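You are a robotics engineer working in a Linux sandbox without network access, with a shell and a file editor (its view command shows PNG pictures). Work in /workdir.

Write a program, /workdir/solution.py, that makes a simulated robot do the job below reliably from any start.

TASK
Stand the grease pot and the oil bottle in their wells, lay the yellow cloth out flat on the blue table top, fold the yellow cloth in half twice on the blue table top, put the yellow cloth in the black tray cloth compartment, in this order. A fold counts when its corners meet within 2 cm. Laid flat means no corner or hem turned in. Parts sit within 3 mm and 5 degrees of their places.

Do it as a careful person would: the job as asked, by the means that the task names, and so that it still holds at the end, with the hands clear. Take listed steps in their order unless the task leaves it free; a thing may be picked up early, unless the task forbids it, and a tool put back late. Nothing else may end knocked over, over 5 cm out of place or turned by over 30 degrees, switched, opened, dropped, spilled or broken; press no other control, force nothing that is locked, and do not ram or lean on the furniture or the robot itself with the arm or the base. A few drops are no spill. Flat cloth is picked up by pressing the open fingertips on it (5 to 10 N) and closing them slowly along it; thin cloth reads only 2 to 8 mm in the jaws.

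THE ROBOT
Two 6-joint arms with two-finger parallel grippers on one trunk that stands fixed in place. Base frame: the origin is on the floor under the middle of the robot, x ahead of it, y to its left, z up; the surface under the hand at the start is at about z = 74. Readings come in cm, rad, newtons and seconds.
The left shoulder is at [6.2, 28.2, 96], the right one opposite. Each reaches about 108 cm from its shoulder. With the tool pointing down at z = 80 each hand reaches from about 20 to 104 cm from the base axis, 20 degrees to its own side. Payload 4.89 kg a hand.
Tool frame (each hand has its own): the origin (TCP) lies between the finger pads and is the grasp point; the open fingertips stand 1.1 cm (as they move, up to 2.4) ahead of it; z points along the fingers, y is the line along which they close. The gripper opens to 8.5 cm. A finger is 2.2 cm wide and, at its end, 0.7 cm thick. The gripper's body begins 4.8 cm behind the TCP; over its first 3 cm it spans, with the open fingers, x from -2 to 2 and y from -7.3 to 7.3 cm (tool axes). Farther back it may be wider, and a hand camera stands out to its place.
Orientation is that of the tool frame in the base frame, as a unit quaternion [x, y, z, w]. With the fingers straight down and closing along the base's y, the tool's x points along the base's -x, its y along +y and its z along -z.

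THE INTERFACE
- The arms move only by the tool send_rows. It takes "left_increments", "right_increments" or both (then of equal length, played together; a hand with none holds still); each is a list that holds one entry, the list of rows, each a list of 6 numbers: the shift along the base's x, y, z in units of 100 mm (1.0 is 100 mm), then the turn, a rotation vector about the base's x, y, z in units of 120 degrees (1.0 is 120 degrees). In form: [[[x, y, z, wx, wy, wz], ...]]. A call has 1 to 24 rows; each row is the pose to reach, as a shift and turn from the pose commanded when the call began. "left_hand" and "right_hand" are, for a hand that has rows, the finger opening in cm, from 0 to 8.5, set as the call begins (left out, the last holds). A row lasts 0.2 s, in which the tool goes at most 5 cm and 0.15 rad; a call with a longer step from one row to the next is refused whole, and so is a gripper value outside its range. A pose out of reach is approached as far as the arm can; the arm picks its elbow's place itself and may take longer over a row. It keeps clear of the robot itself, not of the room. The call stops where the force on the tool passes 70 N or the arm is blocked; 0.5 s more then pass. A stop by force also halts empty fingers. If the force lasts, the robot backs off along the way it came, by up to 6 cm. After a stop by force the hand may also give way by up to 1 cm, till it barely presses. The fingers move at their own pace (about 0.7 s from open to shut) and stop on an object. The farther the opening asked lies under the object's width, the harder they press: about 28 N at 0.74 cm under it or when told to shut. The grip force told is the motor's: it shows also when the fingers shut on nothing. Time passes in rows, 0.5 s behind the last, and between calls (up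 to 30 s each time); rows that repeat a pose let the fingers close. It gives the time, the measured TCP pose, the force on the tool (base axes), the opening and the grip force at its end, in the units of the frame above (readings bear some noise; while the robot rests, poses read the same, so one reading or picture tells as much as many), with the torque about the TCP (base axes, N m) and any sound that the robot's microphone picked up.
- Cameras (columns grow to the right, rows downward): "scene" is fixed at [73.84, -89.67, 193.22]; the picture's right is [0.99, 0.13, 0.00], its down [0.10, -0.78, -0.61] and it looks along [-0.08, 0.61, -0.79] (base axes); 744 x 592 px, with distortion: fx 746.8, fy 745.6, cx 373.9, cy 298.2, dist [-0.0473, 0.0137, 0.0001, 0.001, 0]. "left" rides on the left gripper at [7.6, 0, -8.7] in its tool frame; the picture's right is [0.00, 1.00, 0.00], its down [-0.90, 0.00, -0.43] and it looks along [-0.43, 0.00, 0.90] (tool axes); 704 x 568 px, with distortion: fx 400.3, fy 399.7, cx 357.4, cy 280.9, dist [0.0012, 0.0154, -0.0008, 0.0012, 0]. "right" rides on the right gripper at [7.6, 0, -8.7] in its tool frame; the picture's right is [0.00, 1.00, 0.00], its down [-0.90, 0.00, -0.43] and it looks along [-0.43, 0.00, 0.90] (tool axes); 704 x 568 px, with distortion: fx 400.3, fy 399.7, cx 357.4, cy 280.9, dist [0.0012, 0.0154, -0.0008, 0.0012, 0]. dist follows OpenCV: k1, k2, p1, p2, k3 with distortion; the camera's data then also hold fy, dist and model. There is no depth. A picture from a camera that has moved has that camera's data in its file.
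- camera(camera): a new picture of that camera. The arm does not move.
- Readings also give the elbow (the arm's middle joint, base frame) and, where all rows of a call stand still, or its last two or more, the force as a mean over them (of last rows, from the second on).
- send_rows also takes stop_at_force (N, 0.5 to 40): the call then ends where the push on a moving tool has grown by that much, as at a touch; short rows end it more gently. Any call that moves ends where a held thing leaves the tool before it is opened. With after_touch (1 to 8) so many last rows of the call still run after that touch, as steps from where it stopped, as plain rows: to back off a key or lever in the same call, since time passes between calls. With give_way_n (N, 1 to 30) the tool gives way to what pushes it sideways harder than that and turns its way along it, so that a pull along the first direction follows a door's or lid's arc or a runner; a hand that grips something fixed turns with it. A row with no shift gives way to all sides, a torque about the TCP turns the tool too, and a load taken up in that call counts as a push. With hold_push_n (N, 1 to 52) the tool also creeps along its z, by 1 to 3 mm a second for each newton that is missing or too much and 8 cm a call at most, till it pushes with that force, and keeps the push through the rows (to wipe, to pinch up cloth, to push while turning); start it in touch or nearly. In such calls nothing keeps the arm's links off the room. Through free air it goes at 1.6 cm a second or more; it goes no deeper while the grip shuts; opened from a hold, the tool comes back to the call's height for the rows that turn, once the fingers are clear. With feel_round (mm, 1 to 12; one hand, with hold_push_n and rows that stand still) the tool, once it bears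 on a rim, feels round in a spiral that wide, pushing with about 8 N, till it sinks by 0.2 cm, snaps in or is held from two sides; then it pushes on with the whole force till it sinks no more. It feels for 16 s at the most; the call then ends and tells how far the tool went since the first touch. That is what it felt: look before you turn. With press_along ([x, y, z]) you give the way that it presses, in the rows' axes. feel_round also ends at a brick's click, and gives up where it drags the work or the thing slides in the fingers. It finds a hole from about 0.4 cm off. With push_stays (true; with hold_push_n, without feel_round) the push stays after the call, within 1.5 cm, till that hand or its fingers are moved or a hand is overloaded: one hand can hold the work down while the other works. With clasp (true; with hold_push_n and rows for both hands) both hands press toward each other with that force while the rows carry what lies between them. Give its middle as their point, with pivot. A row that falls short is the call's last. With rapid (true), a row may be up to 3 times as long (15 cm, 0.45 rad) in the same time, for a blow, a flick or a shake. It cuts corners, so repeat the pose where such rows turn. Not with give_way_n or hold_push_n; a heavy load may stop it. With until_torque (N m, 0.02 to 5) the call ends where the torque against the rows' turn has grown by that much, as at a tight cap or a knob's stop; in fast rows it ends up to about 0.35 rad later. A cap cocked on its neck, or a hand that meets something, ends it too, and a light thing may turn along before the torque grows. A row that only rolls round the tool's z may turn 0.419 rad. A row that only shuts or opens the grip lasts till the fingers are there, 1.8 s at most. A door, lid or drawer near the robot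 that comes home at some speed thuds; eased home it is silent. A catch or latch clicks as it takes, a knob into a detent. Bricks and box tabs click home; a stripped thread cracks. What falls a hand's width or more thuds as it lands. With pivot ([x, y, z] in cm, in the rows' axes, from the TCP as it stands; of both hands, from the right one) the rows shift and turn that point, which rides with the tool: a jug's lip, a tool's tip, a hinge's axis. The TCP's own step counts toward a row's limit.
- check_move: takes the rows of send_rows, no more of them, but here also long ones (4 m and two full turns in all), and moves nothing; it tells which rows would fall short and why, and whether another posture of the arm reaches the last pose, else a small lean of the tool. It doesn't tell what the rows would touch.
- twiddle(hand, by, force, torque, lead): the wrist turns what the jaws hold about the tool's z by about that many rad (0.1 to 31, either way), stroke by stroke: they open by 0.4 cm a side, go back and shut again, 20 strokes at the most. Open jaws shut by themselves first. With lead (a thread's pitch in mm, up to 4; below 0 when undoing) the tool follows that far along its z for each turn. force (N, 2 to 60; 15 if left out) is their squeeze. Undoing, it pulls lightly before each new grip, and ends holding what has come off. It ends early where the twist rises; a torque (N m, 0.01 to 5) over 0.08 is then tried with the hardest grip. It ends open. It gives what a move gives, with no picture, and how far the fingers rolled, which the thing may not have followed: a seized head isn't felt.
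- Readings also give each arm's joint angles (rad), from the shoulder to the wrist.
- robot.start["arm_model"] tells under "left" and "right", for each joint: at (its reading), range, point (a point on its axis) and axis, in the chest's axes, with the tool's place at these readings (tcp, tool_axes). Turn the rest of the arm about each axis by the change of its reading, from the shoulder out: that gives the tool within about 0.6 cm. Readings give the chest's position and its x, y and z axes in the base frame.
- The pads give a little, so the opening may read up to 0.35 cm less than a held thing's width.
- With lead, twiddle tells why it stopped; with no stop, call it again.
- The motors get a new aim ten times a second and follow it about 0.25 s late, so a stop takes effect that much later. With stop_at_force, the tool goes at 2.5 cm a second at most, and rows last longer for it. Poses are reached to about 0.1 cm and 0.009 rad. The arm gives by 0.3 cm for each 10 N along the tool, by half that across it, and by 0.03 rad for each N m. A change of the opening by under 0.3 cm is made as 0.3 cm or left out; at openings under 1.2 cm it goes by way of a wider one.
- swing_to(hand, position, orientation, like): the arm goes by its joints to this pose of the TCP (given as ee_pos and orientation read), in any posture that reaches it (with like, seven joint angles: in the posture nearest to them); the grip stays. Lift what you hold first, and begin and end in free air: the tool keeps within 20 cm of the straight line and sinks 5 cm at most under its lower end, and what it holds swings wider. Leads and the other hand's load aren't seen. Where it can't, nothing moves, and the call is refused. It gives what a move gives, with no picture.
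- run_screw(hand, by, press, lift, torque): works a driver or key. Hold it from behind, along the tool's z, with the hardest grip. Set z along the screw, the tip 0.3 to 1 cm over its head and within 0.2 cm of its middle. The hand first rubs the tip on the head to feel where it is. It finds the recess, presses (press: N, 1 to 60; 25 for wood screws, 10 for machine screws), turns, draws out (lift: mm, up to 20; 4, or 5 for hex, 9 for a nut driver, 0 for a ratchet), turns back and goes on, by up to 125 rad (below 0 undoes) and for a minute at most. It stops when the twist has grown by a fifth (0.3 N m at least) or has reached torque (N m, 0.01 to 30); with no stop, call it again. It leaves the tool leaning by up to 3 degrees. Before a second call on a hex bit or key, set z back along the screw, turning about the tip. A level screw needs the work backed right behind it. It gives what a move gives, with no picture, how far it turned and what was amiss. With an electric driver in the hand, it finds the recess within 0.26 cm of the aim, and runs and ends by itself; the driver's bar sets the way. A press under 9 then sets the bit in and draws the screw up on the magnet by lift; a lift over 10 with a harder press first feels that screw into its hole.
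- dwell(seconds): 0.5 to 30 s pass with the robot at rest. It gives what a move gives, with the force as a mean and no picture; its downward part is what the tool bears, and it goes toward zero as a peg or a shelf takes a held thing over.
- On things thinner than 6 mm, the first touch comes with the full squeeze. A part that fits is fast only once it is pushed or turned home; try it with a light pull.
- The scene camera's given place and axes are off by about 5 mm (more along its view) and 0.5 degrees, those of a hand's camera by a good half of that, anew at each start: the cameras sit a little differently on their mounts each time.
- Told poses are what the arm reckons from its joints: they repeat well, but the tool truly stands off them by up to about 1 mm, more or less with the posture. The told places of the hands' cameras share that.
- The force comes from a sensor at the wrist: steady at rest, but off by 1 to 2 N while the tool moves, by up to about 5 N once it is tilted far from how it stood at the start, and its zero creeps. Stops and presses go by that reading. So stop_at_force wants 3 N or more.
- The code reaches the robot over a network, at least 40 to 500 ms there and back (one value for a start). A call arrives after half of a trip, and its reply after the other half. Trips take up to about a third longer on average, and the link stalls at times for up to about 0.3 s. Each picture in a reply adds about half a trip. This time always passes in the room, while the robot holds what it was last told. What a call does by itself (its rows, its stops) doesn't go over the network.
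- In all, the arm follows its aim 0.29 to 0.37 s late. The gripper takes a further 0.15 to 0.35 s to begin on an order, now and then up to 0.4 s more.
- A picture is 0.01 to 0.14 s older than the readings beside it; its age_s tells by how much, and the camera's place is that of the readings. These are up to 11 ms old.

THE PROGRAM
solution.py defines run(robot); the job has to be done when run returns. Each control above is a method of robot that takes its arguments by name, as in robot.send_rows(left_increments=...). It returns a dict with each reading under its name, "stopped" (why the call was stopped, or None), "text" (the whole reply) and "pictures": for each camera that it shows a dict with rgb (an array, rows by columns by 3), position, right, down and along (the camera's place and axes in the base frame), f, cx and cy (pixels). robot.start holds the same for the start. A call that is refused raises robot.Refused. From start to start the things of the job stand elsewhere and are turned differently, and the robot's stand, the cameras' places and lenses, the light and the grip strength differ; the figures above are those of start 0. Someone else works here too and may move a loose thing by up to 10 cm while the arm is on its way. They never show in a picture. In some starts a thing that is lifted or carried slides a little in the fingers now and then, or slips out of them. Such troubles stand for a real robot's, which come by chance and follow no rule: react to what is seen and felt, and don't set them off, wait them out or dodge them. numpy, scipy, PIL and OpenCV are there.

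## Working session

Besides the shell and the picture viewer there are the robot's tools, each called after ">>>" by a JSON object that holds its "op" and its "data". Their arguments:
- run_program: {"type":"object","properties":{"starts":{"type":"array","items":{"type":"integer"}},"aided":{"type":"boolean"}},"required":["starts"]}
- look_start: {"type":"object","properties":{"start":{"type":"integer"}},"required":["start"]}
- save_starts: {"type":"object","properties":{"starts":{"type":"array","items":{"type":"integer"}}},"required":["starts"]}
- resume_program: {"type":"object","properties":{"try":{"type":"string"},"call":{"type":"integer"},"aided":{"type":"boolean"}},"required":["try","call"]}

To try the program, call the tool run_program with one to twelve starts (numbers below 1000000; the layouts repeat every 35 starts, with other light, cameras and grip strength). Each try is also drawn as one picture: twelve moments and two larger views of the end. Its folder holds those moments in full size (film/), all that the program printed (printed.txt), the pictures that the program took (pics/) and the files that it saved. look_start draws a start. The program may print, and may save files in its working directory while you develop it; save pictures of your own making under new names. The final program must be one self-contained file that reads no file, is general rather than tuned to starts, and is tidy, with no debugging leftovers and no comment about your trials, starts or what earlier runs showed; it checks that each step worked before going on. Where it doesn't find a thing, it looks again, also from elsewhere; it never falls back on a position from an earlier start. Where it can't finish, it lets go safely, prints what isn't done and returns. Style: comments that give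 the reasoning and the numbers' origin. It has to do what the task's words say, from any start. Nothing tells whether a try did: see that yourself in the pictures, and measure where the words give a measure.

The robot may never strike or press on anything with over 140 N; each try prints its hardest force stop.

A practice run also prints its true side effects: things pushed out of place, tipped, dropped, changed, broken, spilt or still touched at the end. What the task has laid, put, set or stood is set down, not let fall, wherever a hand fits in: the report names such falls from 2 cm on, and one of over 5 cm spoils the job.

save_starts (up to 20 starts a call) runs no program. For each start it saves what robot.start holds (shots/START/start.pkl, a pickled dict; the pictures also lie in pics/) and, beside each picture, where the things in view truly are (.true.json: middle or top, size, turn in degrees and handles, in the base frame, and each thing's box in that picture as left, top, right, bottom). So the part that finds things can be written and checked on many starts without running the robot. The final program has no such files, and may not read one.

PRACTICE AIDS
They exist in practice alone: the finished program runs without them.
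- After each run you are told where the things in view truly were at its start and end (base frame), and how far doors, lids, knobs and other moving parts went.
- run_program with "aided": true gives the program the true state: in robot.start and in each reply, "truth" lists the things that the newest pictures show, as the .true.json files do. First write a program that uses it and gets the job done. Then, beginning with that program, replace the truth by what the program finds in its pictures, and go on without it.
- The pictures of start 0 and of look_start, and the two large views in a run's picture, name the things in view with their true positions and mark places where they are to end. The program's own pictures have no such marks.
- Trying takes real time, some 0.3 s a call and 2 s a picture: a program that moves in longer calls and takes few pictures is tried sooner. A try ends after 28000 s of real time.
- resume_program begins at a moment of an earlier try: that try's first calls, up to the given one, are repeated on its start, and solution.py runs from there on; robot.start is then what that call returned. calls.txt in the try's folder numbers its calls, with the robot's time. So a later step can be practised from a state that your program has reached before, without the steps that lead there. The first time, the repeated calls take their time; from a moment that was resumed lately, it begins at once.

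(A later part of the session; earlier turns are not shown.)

View /workdir/tmp/m.jpg

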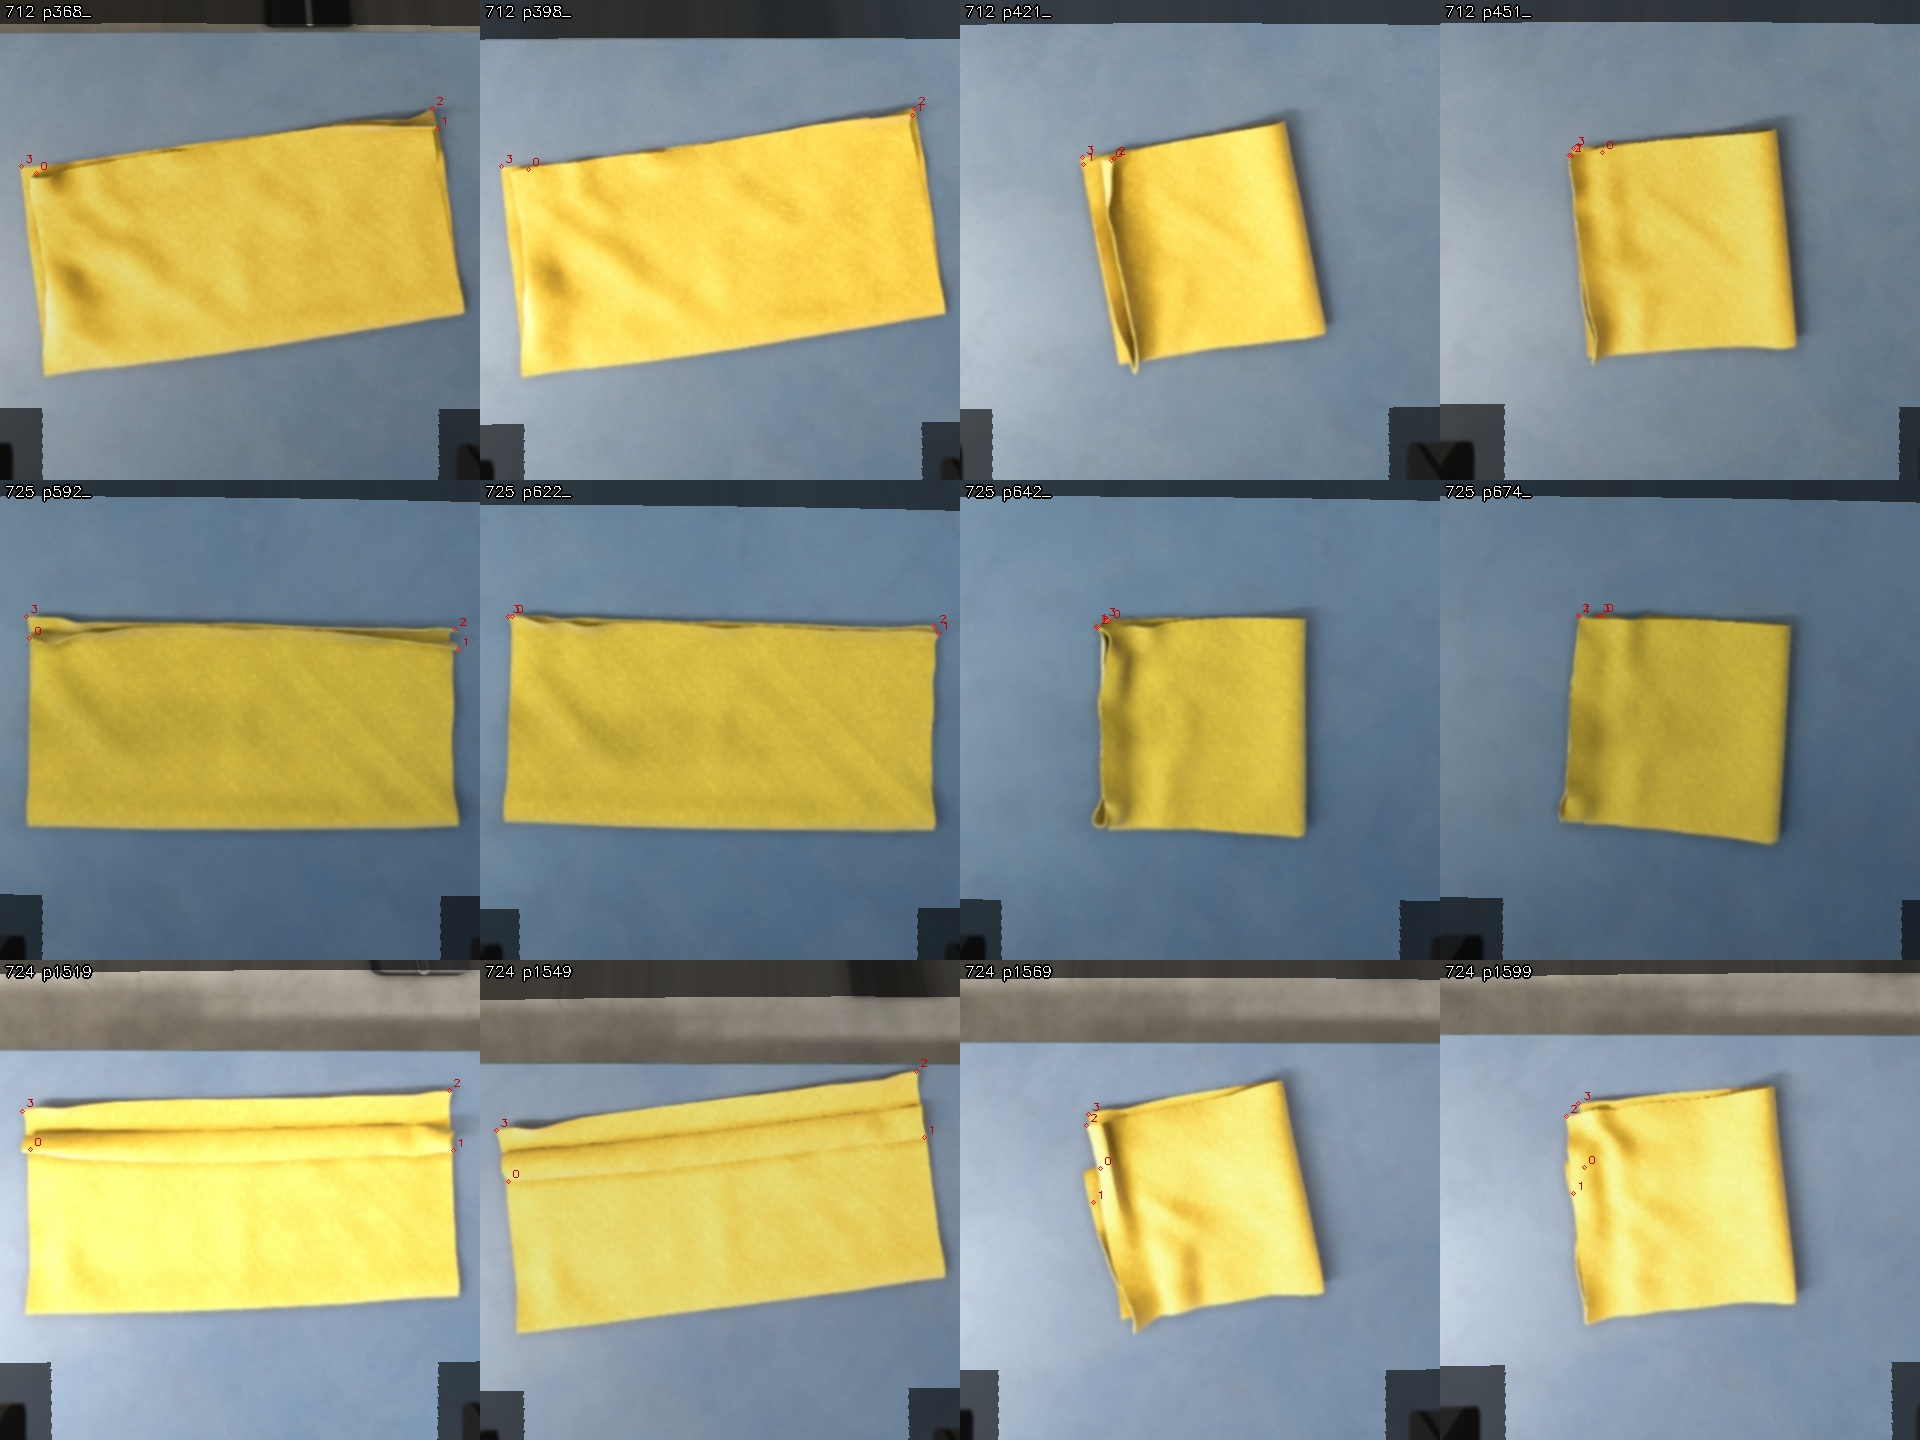

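```bash
cd /workdir; grep -n -i -E "mid|half|centre|center" dev/e[0-9]*.py dev/r[0-9]*.py | cut -c1-190 | head -40; ls runs | sed 's/_start.*//' | uniq -c | awk '{printf "%s(%s) ", $2,$1}'; echo; cat dev/e20.py dev/e18.py | cut -c1-220
```

```text
dev/e13.py:28:    mid = E - 3 * d
dev/e13.py:29:    b.move({'left': pose(mid + [3, 0], 98, 0, (-0.2, 0))}, jaws={'left': OPEN}); o = outline(b.picture('left', 'packet'), mid); stack('fold2', ORDER)
dev/e13.py:32:    mid = (o.min(0) + o.max(0)) / 2
dev/e13.py:34:    n = {'nose': d, 'fold': f, 'hem': -f}[kind]; edge = edge_point(o, mid, n)
dev/e15.py:9:    mid = (o.min(0) + o.max(0)) / 2; edge = edge_point(o, mid, d); depth = [3.4, 4.4][v // 6]
dev/e16.py:6:    mid = c.mean(0); half = dist(*M) / 2 - side
dev/e16.py:8:    G = {h: pose(mid + SIDE[h] * half * e, Z, closing(n, -SIDE[h] * 1.57)) for h in HANDS}
dev/e16.py:52:    mid = (o.min(0) + o.max(0)) / 2; edge = edge_point(o, mid, d)
dev/e17.py:10:    mid = (o.min(0) + o.max(0)) / 2; edge = edge_point(o, mid, d)
dev/e17.py:11:    depth = wedge(b, edge, d, n=[12, 18][v % 2]); drag_in(b, d, depth, mid)
dev/e18.py:6:    tray = np.array(TRUTH['black tray']['centre'][:2]); tab = table()
dev/e18.py:15:                b.move({h: viewpoint(h, np.array(TRUTH[n]['centre'][:2]) + [2, 0], 30)}); b.picture(h, n[:3])
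dev/e18.py:17:    c = np.array(TRUTH['yellow cloth']['centre'][:2]) if 'yellow cloth' in TRUTH else tab + [-5, -3]
dev/e19.py:34:    half = {h: (hang[h] + end[h]) / 2 for h in HANDS}
dev/e19.py:35:    go([at(x0 + 5 * s, 27, w, hang), at((x0 + x1) / 2, 15.5, w, hang), at(x1 - 6 * s, 4, w, half), at(x1, 1.3 if release == 'reverse' else 0.6, w, end)], 2.5)
dev/e19.py:55:    pair = [Corner(c[k], unit(cloth.middle - c[k]), 1) for k in (2, 3)]
dev/e2.py:4:    T=robot.start['truth']; c=thing(T,'yellow cloth'); tray=np.array(thing(T,'black tray')['centre'][:2]); tab=tray+[16,-23.5]
dev/e2.py:5:    A=np.array(c['own_corners'][3][:2]); m=np.array(c['centre'][:2]); u=(m-A)/np.linalg.norm(m-A)
dev/e3.py:3:    tab = np.array(TRUTH['black tray']['centre'][:2]) + [16, -23.5] if 'black tray' in TRUTH else np.array(TRUTH['blue table top']['top'][:2])
dev/e3.py:4:    c = own(); m = np.array(TRUTH['yellow cloth']['centre'][:2])
dev/e4.py:4:    m = np.array(TRUTH['yellow cloth']['centre'][:2])
dev/e4.py:8:        c = own(); m = np.array(TRUTH['yellow cloth']['centre'][:2])
dev/e5.py:4:    c = own(); m = np.array(TRUTH['yellow cloth']['centre'][:2])
dev/e6.py:3:    c = own(); m = np.array(TRUTH['yellow cloth']['centre'][:2])
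dev/e7.py:48:    c = own()[:, :2]; e2 = unit(c[N[0]] - c[N[1]]); mid = (c[N[0]] + c[N[1]]) / 2; w = dist(b.at('left')[:2], b.at('right')[:2]) - 0.3
dev/e7.py:49:    T = {h: mid + SIDE[h] * e2 * w / 2 - (depth - 0.3) * left_of(e2) for h in HANDS}
dev/r1.py:2:    b = Body(robot); ORDER[:] = (2, 1, 0, 3); TRUTH['black tray'] = dict(centre=[48.8, 22.2])
dev/r1.py:4:    mid = (o.min(0) + o.max(0)) / 2; edge = edge_point(o, mid, d); log('EDGE', edge, mid)
dev/r10.py:9:    body.picture(hand, 'half'); shut_on_cloth(body, [hand]); body.picture(hand, 'shut')
dev/r11.py:5:        cloth = fold_in_half(bench, cloth, way, layers)
dev/r12.py:4:    cloth = fold_in_half(bench, cloth, -left_of(AHEAD), 2); print(corner_gaps())
dev/r2.py:25:        way = unit(q[k] - cloth.middle)
dev/r2.py:27:        cloth, q2, m2 = see(bench, cloth.middle)
dev/r2.py:34:            cloth, q2, m2 = see(bench, cloth.middle)
002(1) 004(1) 005(4) 006(6) 007(6) 008(8) 009(12) 010(8) 011(8) 012(8) 013(8) 014(12) 015(12) 016(12) 017(12) 018(12) 019(1) 020(1) 021(12) 022(12) 023(12) 024(9) 025(12) 026(12) 027(1) 028(12) 029(12) 030(12) 031(1) 032(1) 033(1) 034(1) 035(1) 036(1) 037(1) 038(1) 039(1) 040(1) 041(1) 042(1) 043(1) 044(1) 045(1) 046(1) 047(1) 048(1) 049(1) 050(1) 051(1) 052(12) 053(1) 054(1) 055(12) 
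VAR = [dict(along=4.5, deep=3.75, gap=3.5, end='back'), dict(along=4.5, deep=3.0, gap=3.0, end='back'), dict(along=3.0, deep=3.75, gap=3.5, end='back'),
       dict(along=4.5, deep=5.0, gap=3.5, end='back'), dict(along=4.5, deep=3.75, gap=3.5, end='lean'), dict(along=4.5, deep=3.0, gap=3.0, end='lean'),
       dict(along=4.5, deep=3.75, gap=3.5, end='plain'), dict(along=4.5, deep=2.4, gap=3.0, end='plain'), dict(along=5, deep=1.3, gap=2.6, end='plain'),
       dict(along=5, deep=0.2, gap=3.0, end='high', flip=True), dict(along=5.5, deep=1.6, gap=3.5, end='high', cross=True), dict(along=5, deep=1.3, gap=2.6, end='high', flip=True)]
def main(robot):
    bench = Bench(Body(robot)); DEV['bench'] = bench
    DEV['v'] = VAR[(START() // 35) % 12]; log('VAR', DEV['v'])
    bench.calibrate(); find_parts(bench)
    lay_flat(bench, (bench.low + bench.high) / 2 + [-5, -3])
def run(robot): stage(main, robot)
def main(robot):
    b = Body(robot); _remember(robot.start)
    b.move({h: raised(b.at(h), 8) for h in HANDS})
    b.move({'left': viewpoint('left', (58, 18), 62), 'right': viewpoint('right', (58, -30), 62)})
    for h in HANDS: b.picture(h, 'survey')
    tray = np.array(TRUTH['black tray']['centre'][:2]); tab = table()
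    for h in HANDS:
        o = [k for k in HANDS if k != h][0]
        b.move({o: PARK[o] + [0, SIDE[o] * 12, 8, 0, 0, 0]})
        for k, (yaw, height) in enumerate([(-1.3, 36), (0, 27), (1.3, 36), (0, 46)]):
            p = viewpoint(h, tray + [-4, 0], height, yaw - 0.3 * SIDE[h]); ok = b.move({h: p}); log('VIEW', h, p.round(1), ok, Arm(h, p).fits)
            b.picture(h, f'cal{k}')
        if h == 'left':
            for n in ('grease pot', 'oil bottle'):
                b.move({h: viewpoint(h, np.array(TRUTH[n]['centre'][:2]) + [2, 0], 30)}); b.picture(h, n[:3])
            b.move({h: viewpoint(h, tray + [-9, 0], 19)}); b.picture(h, 'wells')
    c = np.array(TRUTH['yellow cloth']['centre'][:2]) if 'yellow cloth' in TRUTH else tab + [-5, -3]
    for k, (yaw, height) in enumerate([(0, 44), (1.5, 44), (-1.5, 44)]):
        b.move({'right': viewpoint('right', c, height, yaw)}); b.picture('right', f'heap{k}')
```

```bash
cd /workdir; for s in 700 701 702 703 704 705 706 711 712 724 725 733; do echo "== $s"; grep -E "^(PINCH.*'S'|HELD|STACK carried4)" runs/055_start$s/log.txt | grep -B2 "STACK carried4" | grep -v '^--' | cut -c1-120 | sed 's/STACK carried4 3d \([0-9.]*\).*/   -> \1/' ; done | paste -sd' ' | sed 's/ == /\n/g; s/PINCH/\n   /g' | cut -c1-220
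```

```text
== 700 
    [('r', 'S', (0.88, 31.8), 0.88, 32.2), ('l', 'P', (0.24, 37.0), 0.24, 37.1)] HELD [(0.8, [-0.4, -0.8, -0.1]), (0.24, [-0.1, 0.9, -0.3])]    -> 15.2 
    [('r', 'S', (0.59, 8.5), 0.59, 7.9), ('l', 'P', (0.49, 24.4), 0.49, 23.9)] HELD [(0.38, [-0.8, -1.3, -0.7]), (0.45, [-0.7, 1.1, -0.1])]    -> 2.6
701 
    [('r', 'S', (1.15, 22.0), 0.89, 14.0), ('l', 'P', (0.07, 2.6), 0.0, 0.0)] HELD [(0.85, [-0.4, 1.6, 0.9]), (0.07, [-0.2, 0.3, 0.9])]    -> 4.5 
    [('r', 'S', (0.59, 20.0), 0.37, 24.5), ('l', 'P', (0.18, 24.9), 0.18, 24.9)] HELD [(0.37, [0.6, 2.3, -0.3]), (0.18, [-0.3, 0.9, 0.7])]    -> 3.1
702 
    [('l', 'S', (0.84, 37.6), 0.84, 36.7), ('r', 'P', (0.15, 41.3), 0.15, 42.3)] HELD [(0.32, [0.4, 0.3, 1.1]), (0.15, [1.4, 1.6, 0.6])]    -> 3.3
703 
    [('r', 'S', (0.44, 14.3), 0.44, 13.9), ('l', 'P', (0.16, 21.5), 0.16, 21.2)] HELD [(0.39, [-0.7, 1.2, -0.5]), (0.16, [0.3, 1.1, 0.4])]    -> 4.0 
    [('r', 'S', (0.52, 2.7), 0.23, 22.0), ('l', 'P', (0.21, 21.8), 0.21, 22.5)] HELD [(0.23, [-0.9, 0.9, -0.6]), (0.21, [0.1, 0.4, 0.1])]    -> 19.0
704 
    [('r', 'S', (0.28, 42.8), 0.28, 42.3), ('l', 'P', (0.69, 4.8), 0.16, 36.9)] HELD [(0.28, [1.9, -0.7, 0.9]), (0.16, [-0.3, 0.3, 1.9])]    -> 13.0 
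    [('r', 'S', (0.32, 43.1), 0.28, 42.9), ('l', 'P', (0.16, 43.1), 0.16, 42.3)] HELD [(0.28, [2.3, -0.5, 0.1]), (0.16, [0.5, -0.6, 0.0])]    -> 3.6
705 
    [('r', 'S', (0.71, 9.9), 0.23, 27.3), ('l', 'P', (0.23, 26.2), 0.23, 25.8)] HELD [(0.23, [0.9, 0.6, -0.1]), (0.23, [-2.6, 0.7, 1.4])]    -> 2.2
706 
    [('l', 'S', (0.4, 8.7), 0.4, 8.0), ('r', 'P', (0.29, 16.1), 0.2, 12.3)] HELD [(0.4, [-1.4, 1.3, -0.3]), (0.2, [0.3, 0.7, 0.4])]    -> 3.8
711 
    [('l', 'S', (0.44, 34.6), 0.44, 34.4), ('r', 'P', (0.47, 6.3), 0.21, 34.6)] HELD [(0.44, [-2.7, 1.2, 1.0]), (0.21, [0.4, -2.0, -3.0])]    -> 2.7
712 
    [('r', 'S', (0.35, 8.5), 0.35, 7.8), ('l', 'P', (0.28, 10.8), 0.24, 8.3)] HELD [(0.35, [-0.7, -0.7, 0.1]), (0.24, [-0.2, -0.3, -0.1])]    -> 3.3
724 
    [('l', 'S', (0.64, 11.0), 0.2, 35.2), ('r', 'P', (0.24, 31.4), 0.24, 31.0)] HELD [(0.2, [0.5, 1.3, 1.0]), (0.24, [-0.9, 0.5, 1.5])]    -> 6.5
725 
    [('l', 'S', (0.75, 7.1), 0.57, 3.2), ('r', 'P', (0.52, 4.2), 0.21, 20.6)] HELD [(0.57, [-0.4, 0.2, 0.1]), (0.16, [-0.2, 1.1, 2.0])]    -> 2.4 
    [('l', 'S', (0.6, 4.6), 0.29, 20.6), ('r', 'P', (0.73, 15.6), 0.31, 7.4)] HELD [(0.29, [-0.6, 0.9, -0.3]), (0.31, [-0.6, 0.9, 0.7])]    -> 1.8
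733 
    [('r', 'S', (0.48, 34.6), 0.45, 34.1), ('l', 'P', (0.21, 34.6), 0.21, 34.7)] HELD [(0.39, [1.5, -0.5, -0.2]), (0.21, [-0.5, 0.7, -0.2])]    -> 3.2 
    [('r', 'S', (0.87, 32.8), 0.81, 30.1), ('l', 'P', (0.27, 34.7), 0.24, 34.5)] HELD [(0.81, [1.8, 0.2, 0.6]), (0.24, [0.1, 0.2, -0.7])]    -> 15.3
```

```bash
cd /workdir; cat dev/e16.py | cut -c1-260; grep -l "MIDFOLD\|midfold\|mid_fold" runs/*/log.txt | head -3; for r in 014 015 016 017 018; do echo $r $(grep -hoE '^[A-Z]{3,} [a-z0-9]*' runs/${r}_*/log.txt | sort | uniq -c | sort -rn | head -8 | awk '{printf "%s_%s ",$2,$3}'); done
```

```text
def fold1(b, W, k=1.0):
    gap, side = 3.5, 4.5
    N, F = frame(); c = own()[:, :2]; ORDER[:] = (N[0], F[0], F[1], N[1])
    M = [(c[a] + c[f]) / 2 for a, f in zip(N, F)]; e0 = unit(M[0] - M[1])
    n1 = unit(sum(c[f] - c[a] for a, f in zip(N, F))); e = unit(e0 + k * (left_of(n1) - e0)); n = -left_of(e)
    mid = c.mean(0); half = dist(*M) / 2 - side
    log('SKEW', k, round(float(n1 @ e0), 3))
    G = {h: pose(mid + SIDE[h] * half * e, Z, closing(n, -SIDE[h] * 1.57)) for h in HANDS}
    gather(b, G, gap, 6, 0)
    drape(b, {h: G[h][:2] + 7 * n for h in HANDS}, n, 15.7 - gap / 2, 0.7, 1.5)
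    put(b, {h: n for h in HANDS}, 1.4)
    look(b, 'right', (58, W), 'fold1', z=98, multi=False)
    c = own(); log('FOLD1', [(c[a] - c[f]).round(1).tolist() for a, f in zip(N, F)])
    c = own()[:, :2]; b.move({'right': PARK['right']})
    return (c[N[0]] + c[F[0]]) / 2, (c[N[1]] + c[F[1]]) / 2
def wedge(b, edge, d, kind, lean=0.85, gap=3.0, depth=3.6, pin_at=6.0):
    pin_gap = 8.0 if kind == 'C' else 5.0; f = left_of(d)
    if kind == 'C': pin_at = 4.0
    P = pose(edge - pin_at * d, Z - short(pin_gap), closing(f, heading(d)), 0.3 * d)
    def G(inside, z, aside=0.0):  # lower finger's outer tip edge
        r = gap / 2 + 0.7; s = short(gap)
        return pose(edge + aside * f - (inside + r * np.cos(lean) + s * np.sin(lean)) * d, z + r * np.sin(lean) - s * np.cos(lean), closing(d, 0), -lean * d)
    b.move({'right': raised(P, 12), 'left': G(-4, Z + 8)}, jaws={'right': pin_gap, 'left': gap})
    touch(b, 'right', P, 4, 3.0)
    if kind == 'C':
        b.stay(['right'], 2, hold_push_n=6); b.stay(['right'], 2, {'right': 7.0}, hold_push_n=6); b.stay(['right'], 2, {'right': 6.0}, hold_push_n=6, push_stays=True)
    else: b.stay(['right'], 2, hold_push_n=4, push_stays=True)
    touch(b, 'left', G(-2, Z), 3, 1.0); z = b.at('left')[2] - G(-2, 0)[2]; log('WEDGE z', round(z, 2), b.force('left'), b.force('right'))
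    z += 0.05
    b.move({'left': G(-2, z)}); b.picture('left', 'before')
    if kind == 'A':
        n = 12; path = [G(-0.7 + (depth + 0.7) * i / n, z, 0.9 * (-1)**i * (0 < i < n)) for i in range(n + 1)]
    elif kind == 'B':
        path = [G(0.6, z), G(1.6, z + 2.0), G(depth, z + 0.2)]
    elif kind == 'C':
        path = [G(depth - 0.6, z)]; depth -= 0.6
    else:
        n = 8; path = [G(0.4, z), G(1.2, z + 1.8)] + [G(1.2 + (depth - 1.2) * i / n, z + 1.8 - 1.6 * i / n, 0.9 * (-1)**i * (i < n)) for i in range(1, n + 1)]
    b.follow({'left': path}, speed=0.5)
    b.picture('left', 'wedged'); stack('wedged', ORDER)
    b.set_jaws({'left': 1.5}); b.set_jaws({'left': 0}); log('WEDGED', kind, b.gap('left'), b.readings['left_grasp_force'])
    b.move({'right': raised(b.at('right'), 8)}); b.picture('right', 'regrip'); b.move({'right': PARK['right']})
    return depth
def main(robot):
    b = Body(robot); _remember(robot.start); v = (START() // 35) % 12; h = 'left'
    W = first_lay(b, r=1.2, lean=0, height=0.6, press=True); log('LAID', sides())
    if TRUTH['yellow cloth']['lies_open'] < 0.9: return
    A, B = fold1(b, W, [0.5, 0.75, 1.0][v % 3])
    d, f = fold2(b, A, B, off=7.5, push=7, shift=-0.3)
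    if max(corner_gaps().values()) > 5: return
    o = outline(b.picture('left', 'packet'), (60, -10), 75)
    mid = (o.min(0) + o.max(0)) / 2; edge = edge_point(o, mid, d)
    depth = wedge(b, edge, d, 'ABCD'[v // 3]); to_tray(b, d, depth)
014 STACK_fold2 STACK_end REL_ PRESSED_ LAID_ GATHER_8 GATHER_3 FLAT_0
015 STACK_regrip STACK_plowed STACK_held3 STACK_held2 STACK_hang3 STACK_hang2 STACK_fold2 STACK_end
016 STACK_sq STACK_hang3 STACK_hang2 STACK_fold2 STACK_end REL_ REGRIP_0 PULLED_
017 STACK_fold2 REL_ PRESSED_ LAID_ GATHER_3 FLAT_0 STACK_hang3 STACK_end
018 SCOOPED_0 SCOOP_moment TOP_76 STACK_tuck STACK_hang3 STACK_fold2 STACK_endpat STACK_end
```

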